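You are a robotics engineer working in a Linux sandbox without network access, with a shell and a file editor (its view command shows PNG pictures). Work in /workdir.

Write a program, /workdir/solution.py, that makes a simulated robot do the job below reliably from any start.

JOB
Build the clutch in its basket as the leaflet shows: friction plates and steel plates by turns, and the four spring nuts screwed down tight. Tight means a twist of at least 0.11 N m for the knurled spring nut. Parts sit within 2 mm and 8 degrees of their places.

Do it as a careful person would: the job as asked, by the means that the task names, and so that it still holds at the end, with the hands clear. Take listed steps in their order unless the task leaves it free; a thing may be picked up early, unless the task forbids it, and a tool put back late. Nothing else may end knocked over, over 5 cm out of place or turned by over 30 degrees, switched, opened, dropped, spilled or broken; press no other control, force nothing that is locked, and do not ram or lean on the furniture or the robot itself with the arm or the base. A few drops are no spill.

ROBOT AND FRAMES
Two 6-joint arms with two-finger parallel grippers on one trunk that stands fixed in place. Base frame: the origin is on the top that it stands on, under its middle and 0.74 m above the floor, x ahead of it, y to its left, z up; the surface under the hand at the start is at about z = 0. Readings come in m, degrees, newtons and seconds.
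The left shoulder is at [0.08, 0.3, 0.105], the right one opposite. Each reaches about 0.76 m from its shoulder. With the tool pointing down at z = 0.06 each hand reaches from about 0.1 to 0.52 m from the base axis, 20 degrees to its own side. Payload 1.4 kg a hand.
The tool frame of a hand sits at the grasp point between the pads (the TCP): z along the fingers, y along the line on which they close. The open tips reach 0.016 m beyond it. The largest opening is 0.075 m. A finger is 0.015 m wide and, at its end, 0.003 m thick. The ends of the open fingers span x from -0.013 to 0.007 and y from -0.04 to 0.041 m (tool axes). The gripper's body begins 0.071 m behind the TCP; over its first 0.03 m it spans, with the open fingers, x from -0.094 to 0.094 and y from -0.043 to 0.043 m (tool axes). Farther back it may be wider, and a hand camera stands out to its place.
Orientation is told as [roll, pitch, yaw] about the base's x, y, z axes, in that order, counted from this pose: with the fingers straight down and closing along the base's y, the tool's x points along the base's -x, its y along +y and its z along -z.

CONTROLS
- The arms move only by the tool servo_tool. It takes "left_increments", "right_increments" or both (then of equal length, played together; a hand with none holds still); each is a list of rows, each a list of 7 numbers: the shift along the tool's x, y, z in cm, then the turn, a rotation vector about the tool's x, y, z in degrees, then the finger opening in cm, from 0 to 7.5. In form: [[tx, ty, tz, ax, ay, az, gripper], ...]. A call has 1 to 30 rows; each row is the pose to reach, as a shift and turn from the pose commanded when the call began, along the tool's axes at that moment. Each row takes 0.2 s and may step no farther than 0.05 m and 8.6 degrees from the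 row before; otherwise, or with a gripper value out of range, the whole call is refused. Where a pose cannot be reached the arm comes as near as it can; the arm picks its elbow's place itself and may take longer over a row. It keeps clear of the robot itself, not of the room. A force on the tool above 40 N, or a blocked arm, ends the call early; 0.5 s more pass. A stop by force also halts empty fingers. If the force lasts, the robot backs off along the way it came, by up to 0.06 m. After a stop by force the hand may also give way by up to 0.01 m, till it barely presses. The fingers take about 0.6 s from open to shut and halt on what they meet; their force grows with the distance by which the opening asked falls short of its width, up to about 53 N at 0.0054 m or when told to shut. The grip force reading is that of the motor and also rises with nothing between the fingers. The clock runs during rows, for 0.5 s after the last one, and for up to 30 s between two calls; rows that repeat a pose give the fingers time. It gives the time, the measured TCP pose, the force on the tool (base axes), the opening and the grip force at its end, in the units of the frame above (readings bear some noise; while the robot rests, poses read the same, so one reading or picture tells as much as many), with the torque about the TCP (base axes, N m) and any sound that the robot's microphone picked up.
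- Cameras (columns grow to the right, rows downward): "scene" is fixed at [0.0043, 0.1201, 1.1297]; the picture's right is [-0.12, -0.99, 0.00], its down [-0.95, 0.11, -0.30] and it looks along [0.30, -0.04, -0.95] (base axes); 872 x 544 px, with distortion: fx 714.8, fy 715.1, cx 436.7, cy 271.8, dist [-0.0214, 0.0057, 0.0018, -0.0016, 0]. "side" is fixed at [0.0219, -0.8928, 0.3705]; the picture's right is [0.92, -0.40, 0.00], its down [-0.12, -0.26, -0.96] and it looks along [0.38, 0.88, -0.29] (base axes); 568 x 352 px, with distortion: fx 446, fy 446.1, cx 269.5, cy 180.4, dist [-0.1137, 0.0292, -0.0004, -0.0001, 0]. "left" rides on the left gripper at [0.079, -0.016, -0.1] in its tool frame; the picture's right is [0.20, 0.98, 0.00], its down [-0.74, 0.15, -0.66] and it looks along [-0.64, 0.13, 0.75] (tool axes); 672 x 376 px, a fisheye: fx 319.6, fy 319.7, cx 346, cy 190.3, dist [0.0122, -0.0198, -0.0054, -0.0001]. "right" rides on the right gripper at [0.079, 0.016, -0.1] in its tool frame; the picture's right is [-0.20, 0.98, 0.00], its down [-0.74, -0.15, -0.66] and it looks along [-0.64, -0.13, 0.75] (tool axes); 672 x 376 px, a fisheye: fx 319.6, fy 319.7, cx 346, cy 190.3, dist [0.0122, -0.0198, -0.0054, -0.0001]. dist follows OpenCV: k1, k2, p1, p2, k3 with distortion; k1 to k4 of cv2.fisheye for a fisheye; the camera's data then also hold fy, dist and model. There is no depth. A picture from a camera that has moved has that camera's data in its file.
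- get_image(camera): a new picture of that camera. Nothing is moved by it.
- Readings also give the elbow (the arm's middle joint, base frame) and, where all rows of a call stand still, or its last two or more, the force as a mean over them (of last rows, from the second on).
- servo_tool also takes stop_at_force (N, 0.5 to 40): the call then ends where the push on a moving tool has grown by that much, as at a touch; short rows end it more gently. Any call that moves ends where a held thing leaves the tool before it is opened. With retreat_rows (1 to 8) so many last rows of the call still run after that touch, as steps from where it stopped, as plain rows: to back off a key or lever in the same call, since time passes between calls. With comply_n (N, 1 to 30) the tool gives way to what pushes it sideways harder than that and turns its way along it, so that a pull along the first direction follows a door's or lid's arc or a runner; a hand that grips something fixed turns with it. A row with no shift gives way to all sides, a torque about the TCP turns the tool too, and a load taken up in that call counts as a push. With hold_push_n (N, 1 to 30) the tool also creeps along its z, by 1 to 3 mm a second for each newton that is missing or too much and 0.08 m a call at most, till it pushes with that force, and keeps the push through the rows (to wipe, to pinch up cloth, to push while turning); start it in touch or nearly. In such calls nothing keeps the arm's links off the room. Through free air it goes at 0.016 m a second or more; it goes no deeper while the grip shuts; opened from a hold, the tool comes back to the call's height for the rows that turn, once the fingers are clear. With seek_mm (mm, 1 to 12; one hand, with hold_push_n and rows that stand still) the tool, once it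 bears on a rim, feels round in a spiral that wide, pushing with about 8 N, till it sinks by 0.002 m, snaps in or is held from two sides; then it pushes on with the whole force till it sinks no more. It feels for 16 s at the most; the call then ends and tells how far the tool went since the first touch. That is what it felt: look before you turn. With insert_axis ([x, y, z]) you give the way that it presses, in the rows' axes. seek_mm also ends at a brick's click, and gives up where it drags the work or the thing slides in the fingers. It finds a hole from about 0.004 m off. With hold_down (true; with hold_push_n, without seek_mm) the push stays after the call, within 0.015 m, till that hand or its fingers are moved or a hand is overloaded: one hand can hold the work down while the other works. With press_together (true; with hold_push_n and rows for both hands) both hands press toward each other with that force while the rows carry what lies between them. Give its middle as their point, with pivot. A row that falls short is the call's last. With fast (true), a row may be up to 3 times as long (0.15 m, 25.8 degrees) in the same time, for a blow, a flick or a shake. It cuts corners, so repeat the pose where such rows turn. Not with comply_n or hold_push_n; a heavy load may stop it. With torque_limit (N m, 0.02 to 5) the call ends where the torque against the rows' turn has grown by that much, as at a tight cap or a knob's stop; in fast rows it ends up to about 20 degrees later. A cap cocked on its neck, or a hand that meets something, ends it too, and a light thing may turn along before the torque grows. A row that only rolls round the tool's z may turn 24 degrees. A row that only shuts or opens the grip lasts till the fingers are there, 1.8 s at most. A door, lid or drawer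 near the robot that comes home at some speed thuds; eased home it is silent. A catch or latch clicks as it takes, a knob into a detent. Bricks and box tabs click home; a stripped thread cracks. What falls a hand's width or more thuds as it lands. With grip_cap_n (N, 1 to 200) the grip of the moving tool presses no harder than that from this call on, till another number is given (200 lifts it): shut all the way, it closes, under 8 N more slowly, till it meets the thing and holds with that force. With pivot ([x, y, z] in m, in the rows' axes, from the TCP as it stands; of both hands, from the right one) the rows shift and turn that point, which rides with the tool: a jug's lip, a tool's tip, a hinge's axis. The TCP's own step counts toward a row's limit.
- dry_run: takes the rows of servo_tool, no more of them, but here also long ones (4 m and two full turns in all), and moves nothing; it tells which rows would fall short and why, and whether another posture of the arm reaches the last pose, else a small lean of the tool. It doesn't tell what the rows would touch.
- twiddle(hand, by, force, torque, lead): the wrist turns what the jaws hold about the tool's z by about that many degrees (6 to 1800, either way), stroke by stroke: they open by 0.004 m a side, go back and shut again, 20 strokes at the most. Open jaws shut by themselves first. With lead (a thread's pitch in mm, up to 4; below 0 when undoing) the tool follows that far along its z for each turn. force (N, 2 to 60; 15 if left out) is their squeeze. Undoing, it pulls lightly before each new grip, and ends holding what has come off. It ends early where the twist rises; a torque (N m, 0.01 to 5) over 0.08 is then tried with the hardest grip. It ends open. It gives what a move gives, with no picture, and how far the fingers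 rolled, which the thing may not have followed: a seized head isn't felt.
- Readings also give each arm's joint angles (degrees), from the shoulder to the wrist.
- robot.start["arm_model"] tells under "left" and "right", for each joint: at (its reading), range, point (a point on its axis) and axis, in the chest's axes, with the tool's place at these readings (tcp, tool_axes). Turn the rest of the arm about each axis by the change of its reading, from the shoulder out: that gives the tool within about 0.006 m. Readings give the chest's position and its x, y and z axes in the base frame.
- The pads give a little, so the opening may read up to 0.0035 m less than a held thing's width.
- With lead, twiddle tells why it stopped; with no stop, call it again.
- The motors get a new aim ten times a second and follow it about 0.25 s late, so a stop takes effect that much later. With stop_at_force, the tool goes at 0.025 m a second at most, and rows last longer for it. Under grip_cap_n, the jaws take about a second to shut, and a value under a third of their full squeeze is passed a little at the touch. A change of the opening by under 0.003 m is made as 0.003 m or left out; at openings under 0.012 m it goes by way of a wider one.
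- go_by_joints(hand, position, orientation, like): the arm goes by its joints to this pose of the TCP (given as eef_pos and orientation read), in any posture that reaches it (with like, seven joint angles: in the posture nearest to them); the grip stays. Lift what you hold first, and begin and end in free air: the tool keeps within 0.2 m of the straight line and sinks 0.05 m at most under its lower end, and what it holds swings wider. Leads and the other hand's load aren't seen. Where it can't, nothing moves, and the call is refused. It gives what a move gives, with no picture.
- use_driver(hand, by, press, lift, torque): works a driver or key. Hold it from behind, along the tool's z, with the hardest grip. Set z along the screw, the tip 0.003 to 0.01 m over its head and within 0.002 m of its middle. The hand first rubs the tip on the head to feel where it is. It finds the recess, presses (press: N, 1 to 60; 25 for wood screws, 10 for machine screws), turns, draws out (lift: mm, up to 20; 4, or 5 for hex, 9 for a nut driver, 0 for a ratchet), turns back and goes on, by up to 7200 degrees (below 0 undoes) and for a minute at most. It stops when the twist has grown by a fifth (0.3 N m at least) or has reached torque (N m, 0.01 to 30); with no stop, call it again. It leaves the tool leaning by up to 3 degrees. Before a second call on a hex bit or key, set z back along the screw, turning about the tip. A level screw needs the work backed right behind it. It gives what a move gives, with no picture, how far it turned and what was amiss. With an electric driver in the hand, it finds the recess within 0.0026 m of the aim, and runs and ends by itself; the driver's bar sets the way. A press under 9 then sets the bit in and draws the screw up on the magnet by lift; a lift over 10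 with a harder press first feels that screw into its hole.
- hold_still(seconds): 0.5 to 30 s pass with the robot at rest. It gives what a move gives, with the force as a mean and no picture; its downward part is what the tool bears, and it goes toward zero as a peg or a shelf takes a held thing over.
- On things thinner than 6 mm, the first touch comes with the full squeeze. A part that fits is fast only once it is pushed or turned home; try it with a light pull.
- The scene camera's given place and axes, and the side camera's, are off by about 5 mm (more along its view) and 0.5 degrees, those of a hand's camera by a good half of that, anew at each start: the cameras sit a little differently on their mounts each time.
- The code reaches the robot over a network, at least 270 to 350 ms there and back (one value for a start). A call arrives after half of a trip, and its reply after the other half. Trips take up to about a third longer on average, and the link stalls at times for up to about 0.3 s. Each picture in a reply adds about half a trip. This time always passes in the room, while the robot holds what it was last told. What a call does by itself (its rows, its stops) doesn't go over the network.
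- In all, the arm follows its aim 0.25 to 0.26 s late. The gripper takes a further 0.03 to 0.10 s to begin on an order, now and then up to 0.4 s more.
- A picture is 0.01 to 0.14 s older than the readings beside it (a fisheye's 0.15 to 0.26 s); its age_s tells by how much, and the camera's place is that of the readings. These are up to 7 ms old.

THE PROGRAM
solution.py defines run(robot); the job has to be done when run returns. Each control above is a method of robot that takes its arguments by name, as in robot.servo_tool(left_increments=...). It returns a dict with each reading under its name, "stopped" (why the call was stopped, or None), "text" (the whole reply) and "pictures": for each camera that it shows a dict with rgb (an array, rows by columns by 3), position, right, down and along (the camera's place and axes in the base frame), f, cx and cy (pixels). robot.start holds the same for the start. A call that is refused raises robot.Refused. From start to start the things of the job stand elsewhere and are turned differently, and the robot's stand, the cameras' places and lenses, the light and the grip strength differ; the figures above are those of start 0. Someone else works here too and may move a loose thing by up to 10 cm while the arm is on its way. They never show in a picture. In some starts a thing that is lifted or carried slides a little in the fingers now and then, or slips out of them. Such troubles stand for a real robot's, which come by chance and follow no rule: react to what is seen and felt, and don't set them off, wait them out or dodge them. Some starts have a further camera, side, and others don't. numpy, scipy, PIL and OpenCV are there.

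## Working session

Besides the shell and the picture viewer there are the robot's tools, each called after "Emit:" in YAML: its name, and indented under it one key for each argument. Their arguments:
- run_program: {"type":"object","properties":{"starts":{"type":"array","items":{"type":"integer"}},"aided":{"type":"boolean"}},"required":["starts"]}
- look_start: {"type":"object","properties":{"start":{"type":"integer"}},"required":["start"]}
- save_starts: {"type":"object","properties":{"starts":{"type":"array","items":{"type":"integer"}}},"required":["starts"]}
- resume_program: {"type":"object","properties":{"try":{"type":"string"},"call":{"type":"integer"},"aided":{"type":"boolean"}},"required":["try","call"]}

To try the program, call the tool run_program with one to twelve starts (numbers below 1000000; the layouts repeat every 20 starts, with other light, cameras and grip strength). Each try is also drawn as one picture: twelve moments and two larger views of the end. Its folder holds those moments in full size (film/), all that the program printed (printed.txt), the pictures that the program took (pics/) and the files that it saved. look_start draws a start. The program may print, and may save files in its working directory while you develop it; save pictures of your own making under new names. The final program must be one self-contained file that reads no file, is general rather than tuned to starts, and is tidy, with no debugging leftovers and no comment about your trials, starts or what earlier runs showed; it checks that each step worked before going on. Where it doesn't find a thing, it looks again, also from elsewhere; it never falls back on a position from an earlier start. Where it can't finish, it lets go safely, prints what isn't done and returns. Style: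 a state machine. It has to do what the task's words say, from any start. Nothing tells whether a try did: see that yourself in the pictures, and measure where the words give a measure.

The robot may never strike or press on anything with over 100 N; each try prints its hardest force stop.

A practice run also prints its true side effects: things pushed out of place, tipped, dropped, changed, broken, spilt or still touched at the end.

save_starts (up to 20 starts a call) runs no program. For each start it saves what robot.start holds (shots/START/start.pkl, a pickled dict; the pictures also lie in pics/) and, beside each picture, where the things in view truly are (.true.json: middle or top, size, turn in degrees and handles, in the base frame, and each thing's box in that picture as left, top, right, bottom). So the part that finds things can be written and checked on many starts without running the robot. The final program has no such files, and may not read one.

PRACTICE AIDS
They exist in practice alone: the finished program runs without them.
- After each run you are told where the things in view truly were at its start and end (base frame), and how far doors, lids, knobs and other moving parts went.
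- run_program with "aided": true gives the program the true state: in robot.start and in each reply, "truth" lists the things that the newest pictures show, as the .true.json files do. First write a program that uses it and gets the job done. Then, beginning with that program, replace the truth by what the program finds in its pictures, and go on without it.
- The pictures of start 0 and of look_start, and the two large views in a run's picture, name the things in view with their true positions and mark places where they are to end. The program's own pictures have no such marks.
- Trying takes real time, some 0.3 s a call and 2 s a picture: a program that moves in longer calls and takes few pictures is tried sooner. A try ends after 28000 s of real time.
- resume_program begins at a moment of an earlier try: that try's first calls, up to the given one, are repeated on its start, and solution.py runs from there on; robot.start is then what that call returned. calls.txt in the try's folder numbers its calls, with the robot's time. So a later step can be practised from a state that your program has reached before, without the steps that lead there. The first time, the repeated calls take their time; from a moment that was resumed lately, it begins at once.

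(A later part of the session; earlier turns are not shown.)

```bash
cd /workdir; cat src/c_view.py src/d_kin.py src/d_hand.py
```

```text
from b_shape import *


# ---------------------------------------------------------------- fitting shapes to pictures

def camera_frame(picture):
    axes = np.array([picture["right"], picture["down"], picture["along"]]).T
    return frame(Rot.from_matrix(axes).as_matrix(), np.array(picture["position"]) * 1000)


class View:
    """A picture with its lens, the camera's pose and the pixels that may be used."""

    def __init__(self, picture):
        self.rgb = picture["rgb"]
        self.size = np.array(self.rgb.shape[1::-1])
        self.focal = np.array([picture["f"], picture.get("fy", picture["f"])])
        self.centre = np.array([picture["cx"], picture["cy"]])
        self.dist = np.array(picture.get("dist", [0.0] * 5), float)
        self.fisheye = picture.get("model") == "fisheye"
        self.pose = camera_frame(picture)
        self.tone = cv2.GaussianBlur(np.sqrt(self.rgb.astype(np.float32) + 10) * 22, (0, 0), 0.6)
        self.free = np.ones(self.rgb.shape[:2], np.uint8)
        self.directions = None

    def lens(self, points):
        """Pixels of points that are given in the camera's frame."""
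        d, flat = self.dist, points[..., :2]
        if self.fisheye:
            radius = norm(flat) + 1e-9
            angle = np.arctan2(radius, points[..., 2])
            square = np.minimum(angle ** 2, 2)
            flat = flat * (angle * np.polyval([d[3], d[2], d[1], d[0], 1], square) / radius)[..., None]
        else:
            flat = flat / np.maximum(points[..., 2:], 1)
            square = np.minimum((flat ** 2).sum(-1, keepdims=True), 1)
            flat = flat * (np.polyval([d[4], d[1], d[0], 1], square) + 2 * flat @ d[[3, 2], None]) + square * d[[3, 2]]
        return flat * self.focal + self.centre

    def pixels(self, points):
        return self.lens((points - self.pose[:3, 3]) @ self.pose[:3, :3])

    def rays(self, pixels):
        pixels = np.reshape(pixels, (-1, 1, 2)).astype(float)
        K = np.r_[np.c_[np.diag(self.focal), self.centre], [Z]]
        flat = (cv2.fisheye.undistortPoints if self.fisheye else cv2.undistortPoints)(pixels, K, self.dist)
        return unit(np.c_[flat.reshape(-1, 2), np.ones(len(pixels))]) @ self.pose[:3, :3].T

    def ground(self, pixels, z):
        """Where the rays through these pixels meet the height z."""
        rays = self.rays(pixels)
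        return self.pose[:3, 3] + rays * (z - self.pose[2, 3]) / np.minimum(rays[:, 2:], -1e-3)

    def usable(self, pixels):
        column, row = np.moveaxis(np.clip(pixels.round().astype(int), 0, self.size - 1), -1, 0)
        return (self.free[row, column] > 0) & ((pixels > 4) & (pixels < self.size - 5)).all(-1)

    def cover(self, pixels, grow=7):
        hull = cv2.convexHull(pixels.round().astype(np.int32))
        cv2.fillConvexPoly(self.free, hull, 0)
        cv2.polylines(self.free, [hull], True, 0, grow)

    def outline(self, shape, T, others=()):
        """The shape's edge points that this picture shows, with their tangents."""
        eye = carry(inv(T), self.pose[None, :3, 3])[0]
        points, tangents = shape.edges(eye)
        world = carry(T, points)
        keep = self.usable(self.pixels(world)) & (norm(np.cross(tangents, unit(eye - points))) > 0.3)
        keep[keep] = ~shape.hides(points[keep], eye)
        for other, place in others:
            local = carry(inv(place), np.vstack([self.pose[:3, 3], world[keep]]))
            keep[keep] = ~other.hides(local[1:], local[0])
        return points[keep], tangents[keep]

    def normals(self, T, points, tangents):
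        """Pixels of edge points, the edge's normal there, and its shift per twist of the shape."""
        near = self.pixels(carry(T, points + 0.01 * np.r_[[0 * X], np.eye(3)][:, None]))
        slope = np.moveaxis(near[1:] - near[0], 0, 1) / 0.01
        normals = unit((tangents[:, None] @ slope)[:, 0, ::-1] * [-1, 1])
        shift = (slope @ normals[..., None])[..., 0]
        return near[0], normals, np.c_[shift, np.cross(points, shift)]

    def nearest_edges(self, pixels, normals, reach):
        """The distance along each normal to the best edge within reach, and its strength."""
        steps = np.arange(-np.ceil(reach) - 2, np.ceil(reach) + 2.1, 0.5)
        profile = 0
        for aside in (-1, 0, 1):
            at = (pixels + aside * normals[:, ::-1] * [1, -1])[:, None] + normals[:, None] * steps[:, None]
            profile = profile + cv2.remap(self.tone, at.astype(np.float32), None, cv2.INTER_CUBIC,
                                          borderMode=cv2.BORDER_REPLICATE) / 3
        slope = norm(profile[:, 2:] - profile[:, :-2])
        before, here, after = slope[:, :-2], slope[:, 1:-1], slope[:, 2:]
        offset = steps[2:-2] + 0.25 * (before - after) / np.minimum(before - 2 * here + after, -1e-6)
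        peak = (here >= before) & (here > after) & (np.abs(offset) <= reach)
        offset, strength = offset * peak, here ** 2 / (here ** 2 + 100) * peak
        best = np.arange(len(pixels)), (strength * np.exp(-(offset / reach) ** 2)).argmax(1)
        return offset[best], strength[best]

    def agreement(self, pixels, normals):
        """How well the picture has edges with these normals at these pixels, on average."""
        if self.directions is None:
            smooth = cv2.GaussianBlur(self.tone, (0, 0), 0.8)
            gx, gy = cv2.Sobel(smooth, cv2.CV_32F, 1, 0) / 8, cv2.Sobel(smooth, cv2.CV_32F, 0, 1) / 8
            xx, xy, yy = (gx * gx).sum(2), (gx * gy).sum(2), (gy * gy).sum(2)
            maps = np.array([cv2.GaussianBlur(((xx * c * c + 2 * xy * c * s + yy * s * s) / (xx + yy + 25)) ** 2, (0, 0), 1.2)
                             for c, s in around(1, 0, 16)[:8].astype(np.float32)])
            self.directions = (maps - maps.mean(0)) * self.free
        bins = np.round(np.arctan2(normals[:, 1], normals[:, 0]) / (np.pi / 8)).astype(int) % 8
        column, row = np.moveaxis(np.clip(pixels.round().astype(int), 0, self.size - 1), -1, 0)
        return self.directions[bins, row, column].mean(-1)


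class Fit:
    def __init__(self, pose, score=0.0, information=None, count=0):
        self.pose, self.score, self.information, self.count = pose, score, information, count


def fit(shape, T, views, spread, reaches=(6, 4, 3, 2, 2, 1.5, 1.5), others=()):
    """Draws a shape onto the edges of the pictures; spread: how far it may stray, as a twist."""
    start, prior = T, np.diag(np.asarray(spread, float) ** -2)
    for step, reach in enumerate(reaches):
        if step % 3 == 0:
            seen = [(view, *view.outline(shape, T, others)) for view in views]
            seen = [item for item in seen if len(item[1]) >= 8]
        if not seen:
            return Fit(T)
        found = []
        for view, points, tangents in seen:
            pixels, normals, slope = view.normals(T, points, tangents)
            found.append((slope, *view.nearest_edges(pixels, normals, reach)))
        slope, offset, strength = map(np.concatenate, zip(*found))
        strayed, change = to_twist(inv(start) @ T), np.zeros(6)
        for _ in range(4):
            weighed = slope.T * strength / (1 + ((offset - slope @ change) / (0.3 * reach)) ** 2)
            change = np.linalg.solve(weighed @ slope + prior, weighed @ offset - prior @ strayed)
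        T = T @ from_twist(change)
    score = np.mean(strength * np.exp(-(offset - slope @ change) ** 2 / 0.8))
    return Fit(T, score, weighed @ slope, len(offset))


def scan(shape, guesses, view, radius, step, others=(), keep=3):
    """Slides each guessed pose about on the level, and gives the best matches."""
    ticks = np.arange(-radius, radius + 0.01, step)
    shifts = np.stack(np.meshgrid(ticks, ticks, 0), -1).reshape(-1, 3)
    ranked = []
    for T in guesses:
        points, tangents = view.outline(shape, T, others)
        if len(points) >= 8:
            thin = max(1, len(points) // 120)
            normals = view.normals(T, points[::thin], tangents[::thin])[1]
            scores = view.agreement(view.pixels(carry(T, points[::thin]) + shifts[:, None]), normals)
            ranked.append((scores.max(), shifted(T, shifts[scores.argmax()])))
    return [T for _, T in sorted(ranked, key=lambda item: -item[0])[:keep]]
from a_geom import *


# ---------------------------------------------------------------- kinematics

class Chain:
    """One arm's joints: turn of the base, three pitches, the wrist's swing and its roll."""

    def __init__(self, model, chest):
        used = [0, 1, 3, 4, 5, 6]
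        points = (np.array(model["point"])[used] + chest) * 1000
        axes = unit(np.array(model["axis"])[used])
        tool = frame(Rot.from_matrix(np.array(model["tool_axes"]).T).as_matrix(),
                     (np.array(model["tcp"]) + chest) * 1000)
        wrist = points[5] + axes[5] * ((points[4] - points[5]) @ axes[5])
        self.base = np.r_[points[0, :2], points[1, 2]]
        self.shoulder = norm(points[1] - self.base)
        self.links = norm(np.diff([*points[1:4], wrist], axis=0))
        self.hand = (tool[:3, 3] - wrist) @ tool[:3, :3]
        q = self.joints(tool)
        sign = np.sign((self.pose(q, axes=True)[2] * axes).sum(1))
        spans = (np.array(model["range"]) - np.array(model["at"])[:, None])[used] * DEG
        self.low, self.high = np.sort(q[:, None] + sign[:, None] * spans).T

    def pose(self, q, axes=False):
        """The tool's pose; with axes, also a point on each joint's axis and its direction."""
        turn = about(Z, q[..., 0])
        pitch = np.cumsum(q[..., 1:4], -1)
        links = self.links[:, None] * np.stack([np.cos(pitch), 0 * pitch, -np.sin(pitch)], -1)
        plane = np.concatenate([0 * links[..., :1, :], np.cumsum(links, -2)], -2) + self.shoulder * X
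        points = plane @ np.swapaxes(turn, -1, -2) + self.base
        fore = turn @ about(Y, pitch[..., 2] - np.pi / 2)
        R = fore @ about(X, q[..., 4]) @ about(Z, q[..., 5]) @ DOWN
        T = frame(R, points[..., 3, :] + R @ self.hand)
        if not axes:
            return T
        points = points[..., [0, 0, 1, 2, 3, 3], :]
        points[..., 0, :] = self.base
        side = turn[..., 1]
        return T, points, np.stack([turn[..., 2], side, side, side, fore[..., 0], -R[..., 2]], -2)

    def joints(self, T):
        """Joint angles for a pose, elbow up; out of reach, the arm comes out straight."""
        wrist = T[..., :3, 3] - T[..., :3, :3] @ self.hand - self.base
        turn = np.arctan2(wrist[..., 1], wrist[..., 0])
        M = about(Z, -turn) @ T[..., :3, :3] @ DOWN
        pitch = np.arctan2(M[..., 0, 2], M[..., 2, 2]) + np.pi / 2
        upper, lower, last = self.links
        out = norm(wrist[..., :2]) - self.shoulder - last * np.cos(pitch)
        drop = -wrist[..., 2] - last * np.sin(pitch)
        elbow = np.arccos(np.clip((out ** 2 + drop ** 2 - upper ** 2 - lower ** 2) / (2 * upper * lower), -1, 1))
        lift = np.arctan2(drop, out) - np.arctan2(lower * np.sin(elbow), upper + lower * np.cos(elbow))
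        return np.stack([turn, lift, elbow, pitch - lift - elbow, -np.arcsin(np.clip(M[..., 1, 2], -1, 1)),
                         np.arctan2(M[..., 1, 0], M[..., 1, 1])], -1)

    def weight(self, q):
        """The rough torque that the arm's own weight puts on each joint, N m."""
        T, points, axes = self.pose(q, axes=True)
        ends = np.concatenate([points[..., 1:5, :], T[..., None, :3, 3]], -2)
        middles = (ends[..., 1:, :] + ends[..., :-1, :]) / 2
        borne = np.triu(np.ones((4, 4)))[[0, 0, 1, 2, 3, 3]] * [1.5, 1.0, 0.5, 0.9]
        moment = borne @ middles - borne.sum(1)[:, None] * points
        return (np.cross(moment, -9.8e-3 * Z) * axes).sum(-1)

    def margin(self, q):
        return np.minimum(q - self.low, self.high - q).min(-1)
from c_view import *


# ---------------------------------------------------------------- the gripper, in the tool's frame

TIP = 15.5
FINGER = np.array([  # z, x of the far edge, thickness; the edge beside the camera is straight
    [TIP, -5.9, 2.5], [14.0, -7.3, 3.0], [-1.85, -22.5, 5.8], [-5.85, -26.3, 6.5], [-11.3, -30.6, 7.5],
    [-27.85, -43.7, 14.4], [-45.85, -60.0, 21.9], [-54.0, -70.0, 27.0], [-71.0, -90.0, 22.0]])
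FINGER_BACK = 5.7


def finger_slice(z, width, side):
    """The corners of a finger's cross-section: inner back, outer back, outer far, inner far."""
    far, thick = (np.interp(-z, -FINGER[:, 0], FINGER[:, k]) for k in (1, 2))
    inner, outer = side * (width / 2 - 0.1 + (16 - z) * 0.041), side * (width / 2 + thick)
    return np.array([[FINGER_BACK, inner, z], [FINGER_BACK, outer, z], [far, outer, z], [far, inner, z]])


def finger_outline(width, eye_y):
    s = Shape()
    for side in (1, -1):
        slices = [finger_slice(z, width, side) for z in FINGER[:7, 0]]
        for a, b in zip(slices, slices[1:]):
            s.line(a[1], b[1], 2 + int(a[0, 2] - b[0, 2]) // 3)
        s.line(slices[0][0] + side * 0.5 * Y, slices[0][1] - side * Y, 4)
        if width / 2 - side * eye_y > 7:
            for a, b in ((slices[0][0], slices[0][3]), (slices[0][3], slices[3][3]), (slices[3][3], slices[5][3])):
                s.line(a, b, 8)
        elif width / 2 - side * eye_y < -3:
            s.line(slices[0][0], slices[5][0], 12)
    return s


def cover_hand(view, eye, width):
    """Takes the gripper and the lens's dark corners out of a hand camera's picture."""
    view.free[:] = 0
    cv2.circle(view.free, view.centre.astype(int), int(1.02 * view.focal[0]), 1, -1)
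    for side in (1, -1):
        corners = [view.lens(carry(inv(eye), finger_slice(z, width, side))) for z in FINGER[:, 0]]
        for a, b in zip(corners, corners[1:]):
            view.cover(np.vstack([a, b]), 6)
    body = np.array([[x, y, z] for x in (-94, -40, 0) for y in np.linspace(-50, 50, 5) for z in (-63, -100)])
    view.cover(view.lens(carry(inv(eye), body)))


def hand_points(width):
    """Points on the fingers, and on the gripper's body, camera and wrist."""
    fingers = []
    for side in (1, -1):
        for z in (TIP, 11, 5, -2, -10, -19, -30, -45, -60):
            a, b, c, d = finger_slice(z, width, side)
            share = np.linspace(0, 1, 3 if z > 0 else 5)[:, None]
            thin = side * (width / 2 + min(abs(c[1]) - width / 2, 8))
            fingers += [b + ([c[0], thin, z] - b) * share, a + (d - a) * share[[0, 1, -1]]]
    body = [[x, y, -68] for x in (-94, -70, -45, -20, 5) for y in (-45, -22, 0, 22, 45)]
    body += [[x, y, z] for x, z in ((-94, -130), (-80, -200), (-44, -240), (5, -200)) for y in (-40, 0, 40)]
    body += [[x, y, z] for x, z in ((66, -90), (96, -86), (108, -115)) for y in (-36, 0, 36)]
    return np.vstack(fingers), np.array(body, float)
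```

```bash
cd /workdir; cat src/e_arm.py src/f_calib.py; cat tmp/t.py
```

```text
from c_view import *
from d_kin import *


# ---------------------------------------------------------------- moving an arm

STICK = np.array([0.2, 0.52, 0.33, 0.2, 0.33, 0.26]) * DEG  # lag of a moving joint, from friction
ROW_SHIFT, ROW_TURN = 32.0, 7.0 * DEG
OPEN = 75.0


class Arm:
    """Takes true poses, and makes up for the errors of the readings and for the joints' friction.

    errors: shift and turn of the base (6), zero offsets (6) and give under weight (6) of the
    joints, shift of the fingers (3), shift and turn of the camera on its mount (6).
    """

    def __init__(self, robot, side):
        self.robot, self.side = robot, side
        self.sign = 1 if side == "left" else -1
        self.chain = Chain(robot.start["arm_model"][side], np.array(robot.start["chest position"]))
        self.errors = np.zeros(27)
        self.sag = np.zeros(6)
        self.grip = OPEN
        self.read(robot.start)
        self.mount = inv(self.chain.pose(self.q)) @ camera_frame(robot.start["pictures"][side])
        self.command, self.wanted = None, self.q

    def read(self, reply):
        turn = Rot.from_euler("xyz", reply[self.side + "_orientation"], degrees=True).as_matrix()
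        self.q = self.chain.joints(frame(turn @ DOWN, np.array(reply[self.side + "_eef_pos"]) * 1000))
        self.width = reply[self.side + "_gripper_width"] * 1000
        self.reply = reply

    def footing(self, errors):
        return frame(p=self.chain.base) @ from_twist(errors[..., :6]) @ frame(p=-self.chain.base)

    def pose(self, q=None, errors=None):
        q = self.q if q is None else q
        errors = self.errors if errors is None else errors
        true = q + errors[..., 6:12] + errors[..., 12:18] * self.chain.weight(q)
        return self.footing(errors) @ self.chain.pose(true) @ frame(p=errors[..., 18:21])

    def eye(self, errors=None):
        """The camera's pose in the tool's frame."""
        return self.mount @ from_twist((self.errors if errors is None else errors)[..., 21:])

    def joints(self, T):
        true = self.chain.joints(inv(self.footing(self.errors)) @ T @ frame(p=-self.errors[18:21])) - self.errors[6:12]
        return true - self.errors[12:18] * self.chain.weight(true)

    def eased(self, T):
        """Leans the tool outward about its grasp point as far as the wrist needs."""
        for _ in range(5):
            q = self.joints(T)
            excess = np.maximum(q[..., 3] - self.chain.high[3] + 4 * DEG, 0)
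            T = frame(rotation(-excess[..., None] * about(Z, q[..., 0])[..., 1]) @ T[..., :3, :3], T[..., :3, 3])
        return T

    def rejoin(self):
        """Gives the arm a known command again; only in free air."""
        goal = self.eased(self.chain.pose(self.q))
        angles = Rot.from_matrix(goal[:3, :3] @ DOWN).as_euler("xyz", degrees=True)
        self.read(self.robot.go_by_joints(hand=self.side, position=(goal[:3, 3] / 1000).tolist(),
                                          orientation=angles.tolist()))
        self.command, self.wanted = goal, self.chain.joints(goal)

    def play(self, commands, **options):
        """Sends poses as rows; tells whether they all ran."""
        for first in range(0, len(commands), 30):
            part = commands[first:first + 30]
            steps = to_twist(inv(self.command) @ part)
            rows = np.c_[steps[:, :3] / 10, steps[:, 3:] / DEG, np.full(len(part), self.grip / 10)]
            self.read(self.robot.servo_tool(**{self.side + "_increments": rows.tolist()}, **options))
            self.command = part[-1]
            astray = norm(self.chain.pose(self.q)[:3, 3] - part[-1, :3, 3]) > 25
            if self.reply["stopped"] or astray:
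                self.command, self.wanted = self.chain.pose(self.q + self.sag), self.q
                return False
        return True

    def follow(self, path, free=True, pace=1.0, rest=2, **options):
        """Moves through true poses; in free air the lag that is left teaches the joints' sag."""
        before = self.q
        wanted = np.vstack([before, self.joints(np.reshape(path, (-1, 4, 4)))])
        poses = self.chain.pose(wanted)
        legs = to_twist(inv(poses[:-1]) @ poses[1:])
        length = np.r_[0, np.cumsum(np.maximum(norm(legs[:, :3]) / ROW_SHIFT, norm(legs[:, 3:]) / ROW_TURN) + 1e-6)]
        count = int(np.ceil(length[-1] / pace))
        marks = np.r_[0, 0.3, np.arange(1, count + 1), count + 0.5, count + 0.8] / (count + 0.8) * length[-1]
        wanted = np.stack([np.interp(marks, length, column) for column in wanted.T], 1)
        lead, leads = np.zeros(6), []
        for step in np.diff(wanted, axis=0):
            lead = np.clip(lead + step / (0.12 * DEG), -1, 1)
            leads.append(lead)
        commands = np.clip(wanted[1:] + self.sag + STICK * leads, self.chain.low + 0.3 * DEG, self.chain.high - 0.3 * DEG)
        commands = np.vstack([commands] + [commands[-1]] * rest)
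        if not self.play(self.chain.pose(commands), **options):
            return False
        self.wanted = wanted[-1]
        if free:
            lag = commands[-1] - self.q
            moved = np.abs(self.q - before) > 0.15 * DEG
            self.sag = np.where(moved, self.sag + 0.6 * (lag - STICK * lead - self.sag),
                                np.clip(self.sag, lag - STICK, lag + STICK))
        return True

    def line(self, goal, **options):
        return self.follow(between(self.pose(), goal, np.linspace(0.2, 1, 5)), **options)

    def set_grip(self, opening, rows=4, **options):
        self.grip = float(np.clip(opening, 0, OPEN))
        return self.play(np.array([self.command] * rows), **options)
from d_hand import *
from e_arm import *


# ---------------------------------------------------------------- learning the arms' errors

ERROR_SPREAD = np.r_[[8] * 3, [0.015] * 3, [0.05] * 6, [0.012] * 6, [1.5] * 3, [2.5] * 3, [0.004] * 3]
LOOSE = np.r_[[10.0] * 3, [0.1] * 3]


def take_view(arm, picture):
    view = View(picture)
    view.arm, view.q, view.width = arm, arm.q, arm.width
    place_view(view)
    return view


def place_view(view):
    view.pose = view.arm.pose(view.q) @ view.arm.eye()
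    view.directions = None
    cover_hand(view, view.arm.eye(), view.width)


def whitener(information, floor):
    """Scales a twist's residual by how well a fit knows it."""
    covariance = np.linalg.inv(information + 1e-3 * np.diag(LOOSE ** -2)) + np.diag(np.square(floor))
    return np.linalg.inv(np.linalg.cholesky(covariance))


class Calibration:
    """Finds both arms' errors from how level things of known height look from many postures."""

    def __init__(self, arms):
        self.arms = arms
        self.sightings = {arm: [] for arm in arms}
        self.mounts = {}
        self.places = {}

    def fit_mount(self, arm, views):
        """Where the camera sits, from the outline of the fingers at several openings."""
        T, prior = inv(arm.mount), np.diag(ERROR_SPREAD[21:] ** -2)
        outlines = [finger_outline(view.width, arm.mount[1, 3]) for view in views]
        for reach in (18, 14, 10, 8, 6, 5, 4, 3, 2, 2, 1.5):
            found = []
            for view, outline in zip(views, outlines):
                pixels, normals, slope = view.normals(view.pose @ T, outline.points, outline.tangents)
                found.append((slope, *view.nearest_edges(pixels, normals, reach)))
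            slope, offset, strength = map(np.concatenate, zip(*found))
            strayed, change = to_twist(arm.mount @ T), np.zeros(6)
            for _ in range(4):
                weighed = slope.T * strength / (1 + ((offset - slope @ change) / (0.3 * reach)) ** 2)
                change = np.linalg.solve(weighed @ slope + prior, weighed @ offset - prior @ strayed)
            T = T @ from_twist(change)
        self.mounts[arm] = inv(T), whitener(weighed @ slope / 4, [0.15] * 3 + [0.002] * 3)
        arm.errors[21:] = to_twist(inv(T @ arm.mount))
        return np.mean(strength * np.exp(-(offset - slope @ change) ** 2 / 0.8))

    def add(self, view, key, found, z):
        if key not in self.places:
            self.places[key] = np.array([*found.pose[:2, 3], z, yaw_of(found.pose)])
        self.sightings[view.arm].append((key, view.q, inv(view.pose) @ found.pose,
                                         whitener(found.information, [0.3] * 3 + [0.002] * 3)))

    def place(self, key):
        return level(*self.places[key])

    def solve(self, rounds=4):
        keys = list(self.places)
        size = 27 * len(self.arms) + 3 * len(keys)
        nudge = np.r_[ERROR_SPREAD, 5, 5, 0.05] * 1e-3
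        trials = np.vstack([np.zeros(30), np.diag(nudge)])[:, None]
        for _ in range(rounds):
            normal, pull = np.eye(size) * 1e-6, np.zeros(size)

            def take(columns, values):
                slope = ((values[1:len(columns) + 1] - values[0]) / nudge[:len(columns), None]).T
                weight = 1 / (1 + values[0] @ values[0] / 12)
                normal[np.ix_(columns, columns)] += weight * slope.T @ slope
                pull[columns] -= weight * slope.T @ values[0]

            for number, arm in enumerate(self.arms):
                own = np.arange(27) + 27 * number
                errors = arm.errors + trials[..., :27]
                normal[own, own] += ERROR_SPREAD ** -2
                pull[own] -= arm.errors * ERROR_SPREAD ** -2
                if arm in self.mounts:
                    eye, scale = self.mounts[arm]
                    take(own, to_twist(eye @ inv(arm.eye(errors[:, 0]))) @ scale.T)
                if self.sightings[arm]:
                    names, q, seen, scales = zip(*self.sightings[arm])
                    places = np.array([self.places[name] for name in names]) + np.insert(trials[..., 27:], 2, 0, -1)
                    cameras = arm.pose(np.array(q), errors) @ arm.eye(errors)
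                    misses = to_twist(inv(cameras @ np.array(seen)) @ level(*np.moveaxis(places, -1, 0)))
                    for k, name in enumerate(names):
                        take(np.r_[own, size - 3 * (len(keys) - keys.index(name)) + np.arange(3)], misses[:, k] @ scales[k].T)
            change = np.linalg.solve(normal, pull)
            for number, arm in enumerate(self.arms):
                arm.errors = arm.errors + change[27 * number:][:27]
            for key, step in zip(keys, change[27 * len(self.arms):].reshape(-1, 3)):
                self.places[key] = self.places[key] + np.insert(step, 2, 0)
import sys; sys.path.insert(0,'/workdir/dev')
from ds import *
from f_calib import *
CAL=pickle.load(open('/workdir/dev/cal.pkl','rb'))
def views(st):
    rob,L,truth=dataset(st); A={s:Arm(rob,s) for s in('left','right')}; V=[]
    for s in A: A[s].errors=CAL[st][0][s]
    for e in L[1:]:
        a=A[e['side']]; a.q=e['q']; a.width=e['width']; v=take_view(a,e['pic']); v.tag=e['tag']; V.append(v)
    return V,truth,L
ims=[]
V,truth,L=views(4); P=CAL[4][2]
for name,org in(('friction plate',[3,5,7,9]),('steel plate',[4,6,8])):
    pl=np.array([P[k][:2] for k in org]); o=pl[1 if name[0]=='f' else 0]; far=pl[3 if name[0]=='f' else 2]; F=level(*o,9,np.arctan2(*(far-o)[::-1]))
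    xs=np.arange(250,-110,-.5); ys=np.arange(260,-160,-.5) if name[0]=='f' else np.arange(160,-260,-.5)
    G=np.stack(np.meshgrid(xs,ys,0,indexing='ij'),-1)[:,:,0]; W=carry(F,G.reshape(-1,3)); best=np.full(len(W),1e9); im=np.zeros((len(W),3),np.uint8)
    for v in V:
        uv=v.pixels(W); d=norm(W-v.pose[:3,3])**2/v.pose[2,3]*(1+2*norm((W-v.pose[:3,3])[:,:2])/v.pose[2,3]); ok=v.usable(uv)&(d<best); best[ok]=d[ok]
        im[ok]=cv2.remap(v.rgb,uv.reshape(len(xs),-1,2).astype(np.float32),None,1).reshape(-1,3)[ok]
    im=(255*(im.reshape(len(xs),-1,3)[...,::-1]/255.)**.8).astype(np.uint8).copy()
    for x in range(-100,251,50): i=np.argmin(abs(xs-x)); cv2.line(im,(0,i),(14,i),(0,0,255)); cv2.putText(im,str(x),(16,i+4),0,.4,(0,0,255))
    for y in range(-250,251,50):
        if ys.min()<y<ys.max(): i=np.argmin(abs(ys-y)); cv2.line(im,(i,0),(i,14),(0,0,255)); cv2.putText(im,str(y),(i-8,26),0,.4,(0,0,255))
    ims.append(im)
mont(ims,2,'/workdir/tmp/a.png')
```

View /workdir/tmp/a.png

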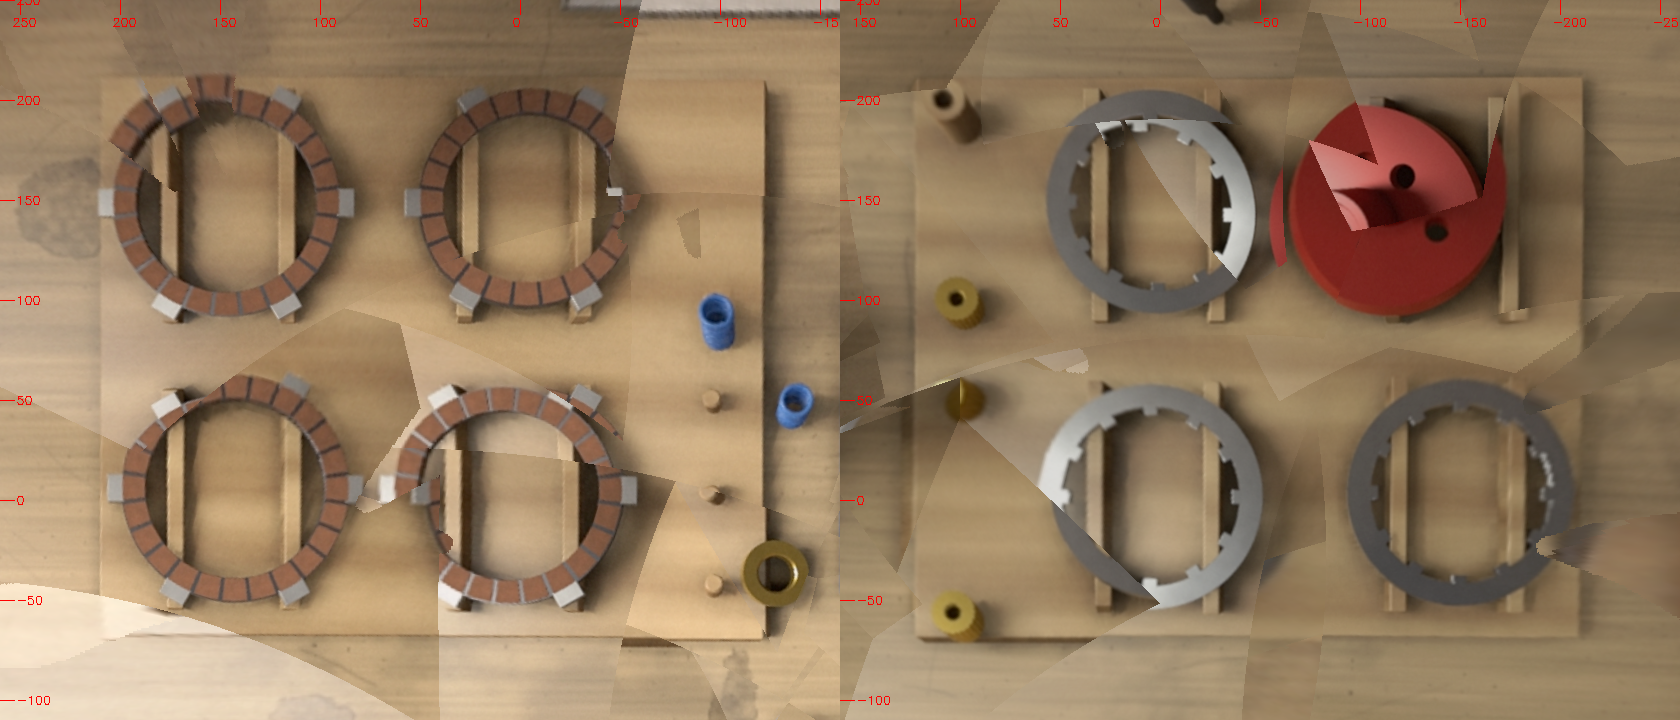

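```bash
cd /workdir; cat dev/x3.py dev/ds.py dev/cal2.py dev/mont.py dev/build.py dev/geofit.py; cat shots/0/pics/*scene*.true.json | head -c 3500
```

```text
import pickle
LOG=[]
def stance(arm,at,lean,roll):
    az=np.arctan2(*(np.array(at[:2])-arm.chain.base[:2])[::-1])
    return about(Z,az)@about(Y,-lean*DEG)@about(Z,roll*DEG)@DOWN
def travel(arm,goal,cruise):
    q0,q1=arm.q,arm.joints(goal); u=np.linspace(0,1,12)[:,None]
    P=arm.pose(q0+(q1-q0)*u); z0,z1=P[0,2,3],P[-1,2,3]
    P[:,2,3]=np.maximum(z0+(z1-z0)*u[:,0],cruise if norm(P[0,:2,3]-P[-1,:2,3])>60 else 0)
    ok=arm.follow(np.concatenate([arm.eased(P),goal[None]]))
    if not ok: print('STOP',arm.side,goal[:3,3].round(),arm.reply['stopped']); arm.rejoin()
def snap(arm,tag):
    r=arm.robot.get_image(camera=arm.side); p=dict(r['pictures'][arm.side]); p['rgb']=cv2.imencode('.png',p['rgb'])[1]
    LOG.append(dict(side=arm.side,tag=tag,pic=p,q=arm.q,width=arm.width,err=arm.q-arm.wanted))
def view(arm,at,dist,lean,roll,zmin,tag,g=75):
    R=stance(arm,at,lean,roll); d=unit(np.array([-0.45,0.09*arm.sign,0.89]))
    p=np.array(at)-R@(arm.mount[:3,3]+d*dist); p[2]=max(p[2],zmin); arm.grip=g
    T=arm.eased(frame(R,p))
    if arm.chain.margin(arm.joints(T))<1*DEG: print('skip',tag); return
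    travel(arm,T,125); snap(arm,tag)
def park(arm):
    at=np.array([20,arm.sign*540,170.]); travel(arm,arm.eased(frame(stance(arm,at,10,0),at)),140)
def run(robot):
    A={s:Arm(robot,s) for s in('left','right')}; truth=robot.start['truth']
    for a in A.values(): a.rejoin(); park(a)
    r=robot.get_image(camera='scene'); p=dict(r['pictures']['scene']); p['rgb']=cv2.imencode('.png',p['rgb'])[1]; LOG.append(dict(side='scene',tag='scene',pic=p))
    at=lambda n:[np.array(t['centre'])*1000 for t in truth if t['name']==n]
    for side,plate in(('left','friction plate'),('right','steel plate')):
        a=A[side]; P=at(plate)
        for c,(lean,roll,g) in zip(P,[(0,-60,75),(15,60,40),(0,0,15),(20,-30,75)]): view(a,c,190,lean,roll*a.sign,60,plate,g)
        if side=='right': view(a,at('red pressure plate')[0],180,15,30,70,'press',55)
        for lean,roll in[(5,-70),(30,0),(5,70),(0,0)]: view(a,at('clutch basket')[0],190,lean,roll,105,'basket')
        view(a,at('clutch hub')[0],175,25,0,95,'hub')
        for t in truth:
            c=np.array(t['centre'])*1000
            if t['name'] in('hub spacer','lifter bearing','lifter pin','clutch spring') and (c[1]>0)==(side=='left'):
                low=60 if min(norm((c-at(n)[0])[:2]) for n in('clutch basket','clutch hub'))>170 else 100
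                far=norm((c-a.chain.base)[:2])>420
                view(a,c,160,25 if far else 0,0,low,t['name']); view(a,c,160,30 if far else 25,70*a.sign*(-1 if far else 1),low+10,t['name'])
        if side=='right':
            B=at('clutch basket')[0]
            for c in([230,B[1]-160,0],[400,B[1]-170,0]): view(a,c,200,10,0,100,'nuts')
        park(a)
    pickle.dump(dict(log=LOG,truth=truth,start={k:v for k,v in robot.start.items() if k!='pictures'},mount={s:A[s].mount for s in A}),open('log.pkl','wb'))
import sys,pickle,glob,time; sys.path[:0]=['/workdir/src','/workdir/dev']
from e_arm import *
from mont import mont
np.set_printoptions(suppress=True,linewidth=200,precision=2)
class FakeRobot: pass
def dataset(s):
    d=pickle.load(open((glob.glob(f'/workdir/runs/00[89]_start{s}/log.pkl'))[0],'rb'))
    rob=FakeRobot(); rob.start=dict(d['start']); rob.start['pictures']={}
    import json
    for side in('left','right'): rob.start['pictures'][side]=json.load(open(glob.glob(f'/workdir/runs/00[89]_start{s}/pics/000_{side}.json')[0]))
    for e in d['log']: e['pic']['rgb']=cv2.imdecode(e['pic']['rgb'],1)
    return rob,d['log'],d['truth']
STARTS=[0,1,2,3,4,7,10,12,13,14,17]
def draw(v,items,scale=3,crop=True,gamma=.7,pad=30,others=()):
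    im=cv2.resize((255*(v.rgb[:,:,::-1]/255.)**gamma).astype(np.uint8),None,fx=scale,fy=scale,interpolation=cv2.INTER_CUBIC); U=[]
    for sh,T in items:
        uv=v.pixels(carry(T,v.outline(sh,T,others)[0])); U.append(uv)
        for p in (uv+.5)*scale-.5: cv2.circle(im,(int(round(p[0])),int(round(p[1]))),1,(0,0,255),-1)
    if crop and sum(map(len,U)):
        U=np.vstack(U)*scale; a=np.maximum(U.min(0)-pad,0).astype(int); b=(U.max(0)+pad).astype(int); im=im[a[1]:b[1],a[0]:b[0]]
    return im
def patch(v,c,half=32,scale=4,gamma=.75):
    im=cv2.getRectSubPix(np.ascontiguousarray(v.rgb[:,:,::-1]),(2*half,2*half),(float(round(c[0]))-.5,float(round(c[1]))-.5))
    return cv2.resize((255*(im/255.)**gamma).astype(np.uint8),None,fx=scale,fy=scale,interpolation=cv2.INTER_CUBIC)
from ds import *
from f_calib import *
SH={'clutch basket':(basket_shape(),0),'clutch hub':(hub_shape(),0),'friction plate':(friction_shape(),17),'steel plate':(steel_shape(),17)}
def calibrate(st,verbose=True):
    rob,L,truth=dataset(st); A={s:Arm(rob,s) for s in('left','right')}; C=Calibration(list(A.values())); V=[]
    things={k:level(t['centre'][0]*1000,t['centre'][1]*1000,SH[t['name']][1],t['yaw']*DEG) for k,t in enumerate(truth) if t['name'] in SH}
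    for e in L[1:]:
        a=A[e['side']]; a.q=e['q']; a.width=e['width']; v=take_view(a,e['pic']); v.tag=e['tag']; V.append(v)
    for a in A.values():
        W=[v for v in V if v.arm is a]; sc=C.fit_mount(a,W[:6]); n=0; t0=time.time(); info=[]
        for v in W:
            if v.tag not in('friction plate','steel plate','press','basket','hub'): continue
            place_view(v); got=0
            for k,T in things.items():
                sh,z=SH[truth[k]['name']]; T=C.place(k) if k in C.places else T
                if norm(T[:3,3]-v.pose[:3,3])>290 or len(v.outline(sh,T)[0])<.4*len(sh.points): continue
                rough=n<2 or k not in [s[0] for s in C.sightings[a]]
                G=[shifted(T,Z*dz)@level(yaw=y*DEG) for dz in((-8,0,8) if rough else(0,)) for y in((-3,0,3) if rough else (0,))]
                f=max((fit(sh,g,[v],LOOSE) for g in scan(sh,G,v,30 if rough else 15,1.5,keep=3 if rough else 1)),key=lambda f:f.score)
                f=fit(sh,f.pose,[v],LOOSE,(3,2,1.5))
                info.append('%s%.2f/%.0f'%(truth[k]['name'][7:9],f.score,norm(f.pose[:3,3]-T[:3,3])))
                if f.score>.42: C.add(v,k,f,z); got=1
            if got: n+=1; C.solve(2)
        C.solve(); R=[]
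        for k,q,seen,_ in C.sightings[a]:
            T=a.pose(q)@a.eye()@seen; R.append(np.r_[T[:3,3]-C.place(k)[:3,3],to_twist(T@inv(C.place(k)))[3:]/DEG])
        if verbose: print(st,a.side,'finger %.2f'%sc,len(R),'of',len(info),'med',np.median(np.abs(R),0),'max',np.abs(R).max(0),'mount',a.errors[18:21],'t %.1f'%(time.time()-t0))
        if verbose>1: print('   ',' '.join(info)); print('   ',a.errors[:3],a.errors[3:18]/DEG)
    for v in V: place_view(v)
    # gauge: calibrated world -> true world
    P=np.array([C.place(k)[:2,3] for k in C.places]); Q=np.array([things[k][:2,3] for k in C.places]); p,q=P-P.mean(0),Q-Q.mean(0)
    G=level(*Q.mean(0))@level(yaw=np.arctan2((p[:,0]*q[:,1]-p[:,1]*q[:,0]).sum(),(p*q).sum()))@level(*-P.mean(0))
    if verbose: print('   gauge',G[:2,3],yaw_of(G)/DEG,'resid',norm(carry(G,np.c_[P,0*P[:,0]])[:,:2]-Q))
    return A,C,V,G,truth,L
if __name__=='__main__':
    out={}
    for st in STARTS:
        A,C,V,G,truth,L=calibrate(st,1); out[st]=({s:A[s].errors for s in A},G,C.places)
        if st==1: mont([np.where(v.free[...,None]>0,v.rgb[...,::-1],v.rgb[...,::-1]//2+np.uint8([0,90,0])) for v in(V[0],V[2],V[-1],V[-12])],2,'/workdir/tmp/a.png')
    pickle.dump(out,open('/workdir/dev/cal.pkl','wb'))
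import sys,pickle,cv2,numpy as np
def mont(ims,cols,out,scale=1.0,labels=None):
    ims=[cv2.resize(i,None,fx=scale,fy=scale,interpolation=cv2.INTER_CUBIC if scale>1 else cv2.INTER_AREA) if scale!=1 else i.copy() for i in ims]
    h=max(i.shape[0] for i in ims); w=max(i.shape[1] for i in ims)
    rows=(len(ims)+cols-1)//cols
    M=np.zeros((rows*h,cols*w,3),np.uint8)
    for k,i in enumerate(ims):
        i=np.ascontiguousarray(i)
        if labels: cv2.putText(i,str(labels[k]),(4,16),0,0.55,(0,255,255),2)
        M[k//cols*h:k//cols*h+i.shape[0],k%cols*w:k%cols*w+i.shape[1]]=i
    cv2.imwrite(out,M)
if __name__=='__main__':
    L=pickle.load(open(sys.argv[1],'rb')); idx=[int(a) for a in sys.argv[4].split(',')]
    mont([list(L[i]['pictures'].values())[0]['rgb'][:,:,::-1] for i in idx],int(sys.argv[2]),'/workdir/tmp/a.png',float(sys.argv[3]),idx)
import sys,re
def build(files,out='/workdir/solution.py',head=''):
    parts=[]
    for f in files:
        t=open(f if '/' in f else '/workdir/src/'+f).read()
        t=re.sub(r'^from [a-z]_\w+ import \*\n','',t,flags=re.M).strip('\n')
        parts.append(t)
    open(out,'w').write(head+'\n\n\n'.join(parts)+'\n')
if __name__=='__main__': build(sys.argv[1:])
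from shapes0 import *
from mont import mont
np.set_printoptions(suppress=True,linewidth=200,precision=2)
def shapefit(mk,par,free,VT,Rs=(5,4,3,3,2,2,1.5,1.5,1.5),sig=None):
    par=dict(par); Ts=[T for v,T in VT]; T0=list(Ts); m=len(free); N=m+6*len(Ts)
    for R in Rs:
        sh=mk(par); shd=[mk({**par,k:par[k]+.02}) for k in free]; rows=[]
        for i,(v,_) in enumerate(VT):
            P,uv,n,sel,tag=samples(v,sh,Ts[i]); off,s=match(v,uv,n,R); J=np.zeros((len(P),N)); J[:,m+6*i:m+6*i+6]=jac(v,Ts[i],P,n)
            for j,s2 in enumerate(shd): J[:,j]=((samples(v,s2,Ts[i],sel)[1]-uv)*n).sum(1)/.02
            rows.append((J,off,s,tag))
        J,off,s,tag=[np.concatenate(a) for a in zip(*rows)]
        W=np.r_[np.full(m,1.),np.tile(1/np.array(sig or [10,10,10,.1,.1,.1])**2,len(Ts))]; d=np.zeros(N)
        e0=np.r_[np.zeros(m),np.concatenate([log6(inv(a)@b) for a,b in zip(T0,Ts)])] if sig else np.zeros(N)
        for it in range(5):
            r=off-J@d; w=s/(1+(r/(.3*R))**2); d=np.linalg.solve((J.T*w)@J+np.diag(W),(J.T*w)@off-W*e0)
        for j,k in enumerate(free): par[k]+=d[j]
        Ts=[T@exp6(d[m+6*i:m+6*i+6]) for i,T in enumerate(Ts)]
    print({k:round(float(x),2) for k,x in par.items()})
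    q=s*np.exp(-r*r/.8); print('  ',{str(t):round(float(q[tag==t].mean()),2) for t in set(tag)})
    return par,Ts
def init(V,idx,sh,Tw,yaws=(-4,0,4),thr=0.25):
    VT=[]
    for i in idx:
        v=V[i]; c=search(v,sh,inv(v.T)@Tw,24,1.5,(-10,-5,0,5,10),yaws)
        best=max((refine(v,sh,T,[10,10,10,.1,.1,.1]) for _,T in c),key=lambda a:a[1])
        if best[1]>thr: VT.append((v,best[0]))
        else: print('skip',i,best[1])
    return VT
if __name__=='__main__':
    V=load('/workdir/runs/005_start5/log.pkl'); U=load('/workdir/runs/003_start0/log.pkl')
    PAR['basket'].update(top=63,ch=59,st=70,sc=65,floor=19,ro=59.5,ri=55,rt=58,sw=7.5)
    PAR['friction'].update(ro=53,ri=42.5,tw=6.5)
    PAR['steel'].update(ri=42,tr=38,tw=3.3)
    PAR['press'].update(bz=24,t=4,br=16)
    PAR['hub'].update(sr=41,dr=37,tz=64,pz=54)
    ims=[];OUT={}
    for name,fixed,sets in [('basket',['st','bolt'],[(V,[0,1,2,3,4,5,6,7,8,29,30,31,32,33],pose(310,60,0,-90)),(U,[5,7],pose(310,60,0,-90))]),
        ('hub',['fr','tz'],[(V,[9,10,11,12,13],pose(470,60,0,-90)),(U,[9,10,22],pose(466,70,0,-87))]),
        ('friction',['tr','t'],[(V,[14,15,16],pose(427,296,17,-90)),(V,[17,18,19],pose(283,296,17,-90)),(U,[2],pose(424,327,17,-92))]),
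        ('steel',['ro','t'],[(V,[34,35,36],pose(410,-205,17,-87)),(V,[37,38,39],pose(266,-213,17,-87)),(U,[18],pose(296,-182,17,-89))]),
        ('press',['ro','bz'],[(V,[43,44,45,46],pose(390,-414,10,-15)),(U,[16],pose(441,-401,10,-87))])]:
        sh=MK[name](PAR[name]); VT=sum((init(a,b,sh,c) for a,b,c in sets),[])
        par,Ts=shapefit(MK[name],PAR[name],[k for k in PAR[name] if k not in fixed],VT)
        OUT[name]=par
        sh=MK[name](par)
        for j in {'basket':(5,13),'hub':(2,-1),'press':(-1,),'steel':(),'friction':(0,)}[name]: ims.append(draw(VT[j][0],[(sh,Ts[j])],2.4))
    pickle.dump(OUT,open('par.pkl','wb'))
    mont(ims,3,'/workdir/tmp/a.png')
{"time_s": 0.0, "things": [{"name": "clutch basket", "centre": [0.31, 0.06, 0.035], "size": [0.15, 0.15, 0.07], "yaw": -90.0, "tilt": 0, "foot_top_z": [0.0, 0.07], "box": [396, 255, 499, 355]}, {"name": "hub spacer", "centre": [0.568, 0.337, 0.004], "size": [0.032, 0.032, 0.008], "yaw": 127.0, "tilt": 0, "foot_top_z": [0.0, 0.008]}, {"name": "clutch hub", "centre": [0.466, 0.07, 0.032], "size": [0.106, 0.106, 0.064], "yaw": -87.0, "tilt": 0, "foot_top_z": [0.0, 0.064], "box": [397, 188, 460, 247]}, {"name": "friction plate", "centre": [0.286, 0.476, 0.019], "size": [0.12, 0.11, 0.003], "yaw": -92.0, "tilt": 0, "foot_top_z": [0.017, 0.02], "box": [147, 315, 202, 384]}, {"name": "steel plate", "centre": [0.296, -0.182, 0.018], "size": [0.106, 0.106, 0.002], "yaw": -89.0, "tilt": 0, "foot_top_z": [0.017, 0.019], "box": [563, 261, 629, 325]}, {"name": "friction plate", "centre": [0.28, 0.332, 0.019], "size": [0.12, 0.11, 0.003], "yaw": -92.0, "tilt": 0, "foot_top_z": [0.017, 0.02], "box": [244, 305, 316, 372]}, {"name": "steel plate", "centre": [0.298, -0.326, 0.018], "size": [0.106, 0.106, 0.002], "yaw": -89.0, "tilt":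 0, "foot_top_z": [0.017, 0.019], "box": [650, 250, 715, 313]}, {"name": "friction plate", "centre": [0.43, 0.471, 0.019], "size": [0.12, 0.11, 0.003], "yaw": -92.0, "tilt": 0, "foot_top_z": [0.017, 0.02], "box": [150, 229, 211, 295]}, {"name": "steel plate", "centre": [0.44, -0.18, 0.018], "size": [0.106, 0.106, 0.002], "yaw": -89.0, "tilt": 0, "foot_top_z": [0.017, 0.019], "box": [546, 182, 610, 241]}, {"name": "friction plate", "centre": [0.424, 0.327, 0.019], "size": [0.12, 0.11, 0.003], "yaw": -92.0, "tilt": 0, "foot_top_z": [0.017, 0.02], "box": [264, 229, 313, 286]}, {"name": "red pressure plate", "centre": [0.441, -0.401, 0.021], "size": [0.106, 0.106, 0.024], "yaw": -87.0, "tilt": 10, "foot_top_z": [0.0, 0.043], "box": [674, 185, 734, 227]}, {"name": "lifter bearing", "centre": [0.497, -0.023, 0.006], "size": [0.026, 0.026, 0.012], "yaw": -103.0, "tilt": 0, "foot_top_z": [0.0, 0.012], "box": [473, 185, 488, 201]}, {"name": "lifter pin", "centre": [0.322, -0.05, 0.013], "size": [0.015, 0.015, 0.026], "yaw": -128.0, "tilt": 0, "foot_top_z": [0.0, 0.026], "box": [508, 282, 518, 292]}, {"name": "clutch spring", "centre": [0.224, 0.222, 0.02], "size": [0.016, 0.016, 0.022], "yaw": -34.0, "tilt": 0, "foot_top_z": [0.009, 0.032], "box": [344, 360, 356, 373]}, {"name": "clutch spring", "centre": [0.203, 0.059, 0.011], "size": [0.016, 0.016, 0.022], "yaw": 91.0, "tilt": 0, "foot_top_z": [0.0, 0.023], "box": [451, 362, 460, 374]}, {"name": "clutch spring", "centre": [0.315, 0.21, 0.02], "size": [0.016, 0.016, 0.022], "yaw": -26.0, "tilt": 0, "foot_top_z": [0.009, 0.032], "box": [347, 303, 359, 316]}]}
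```

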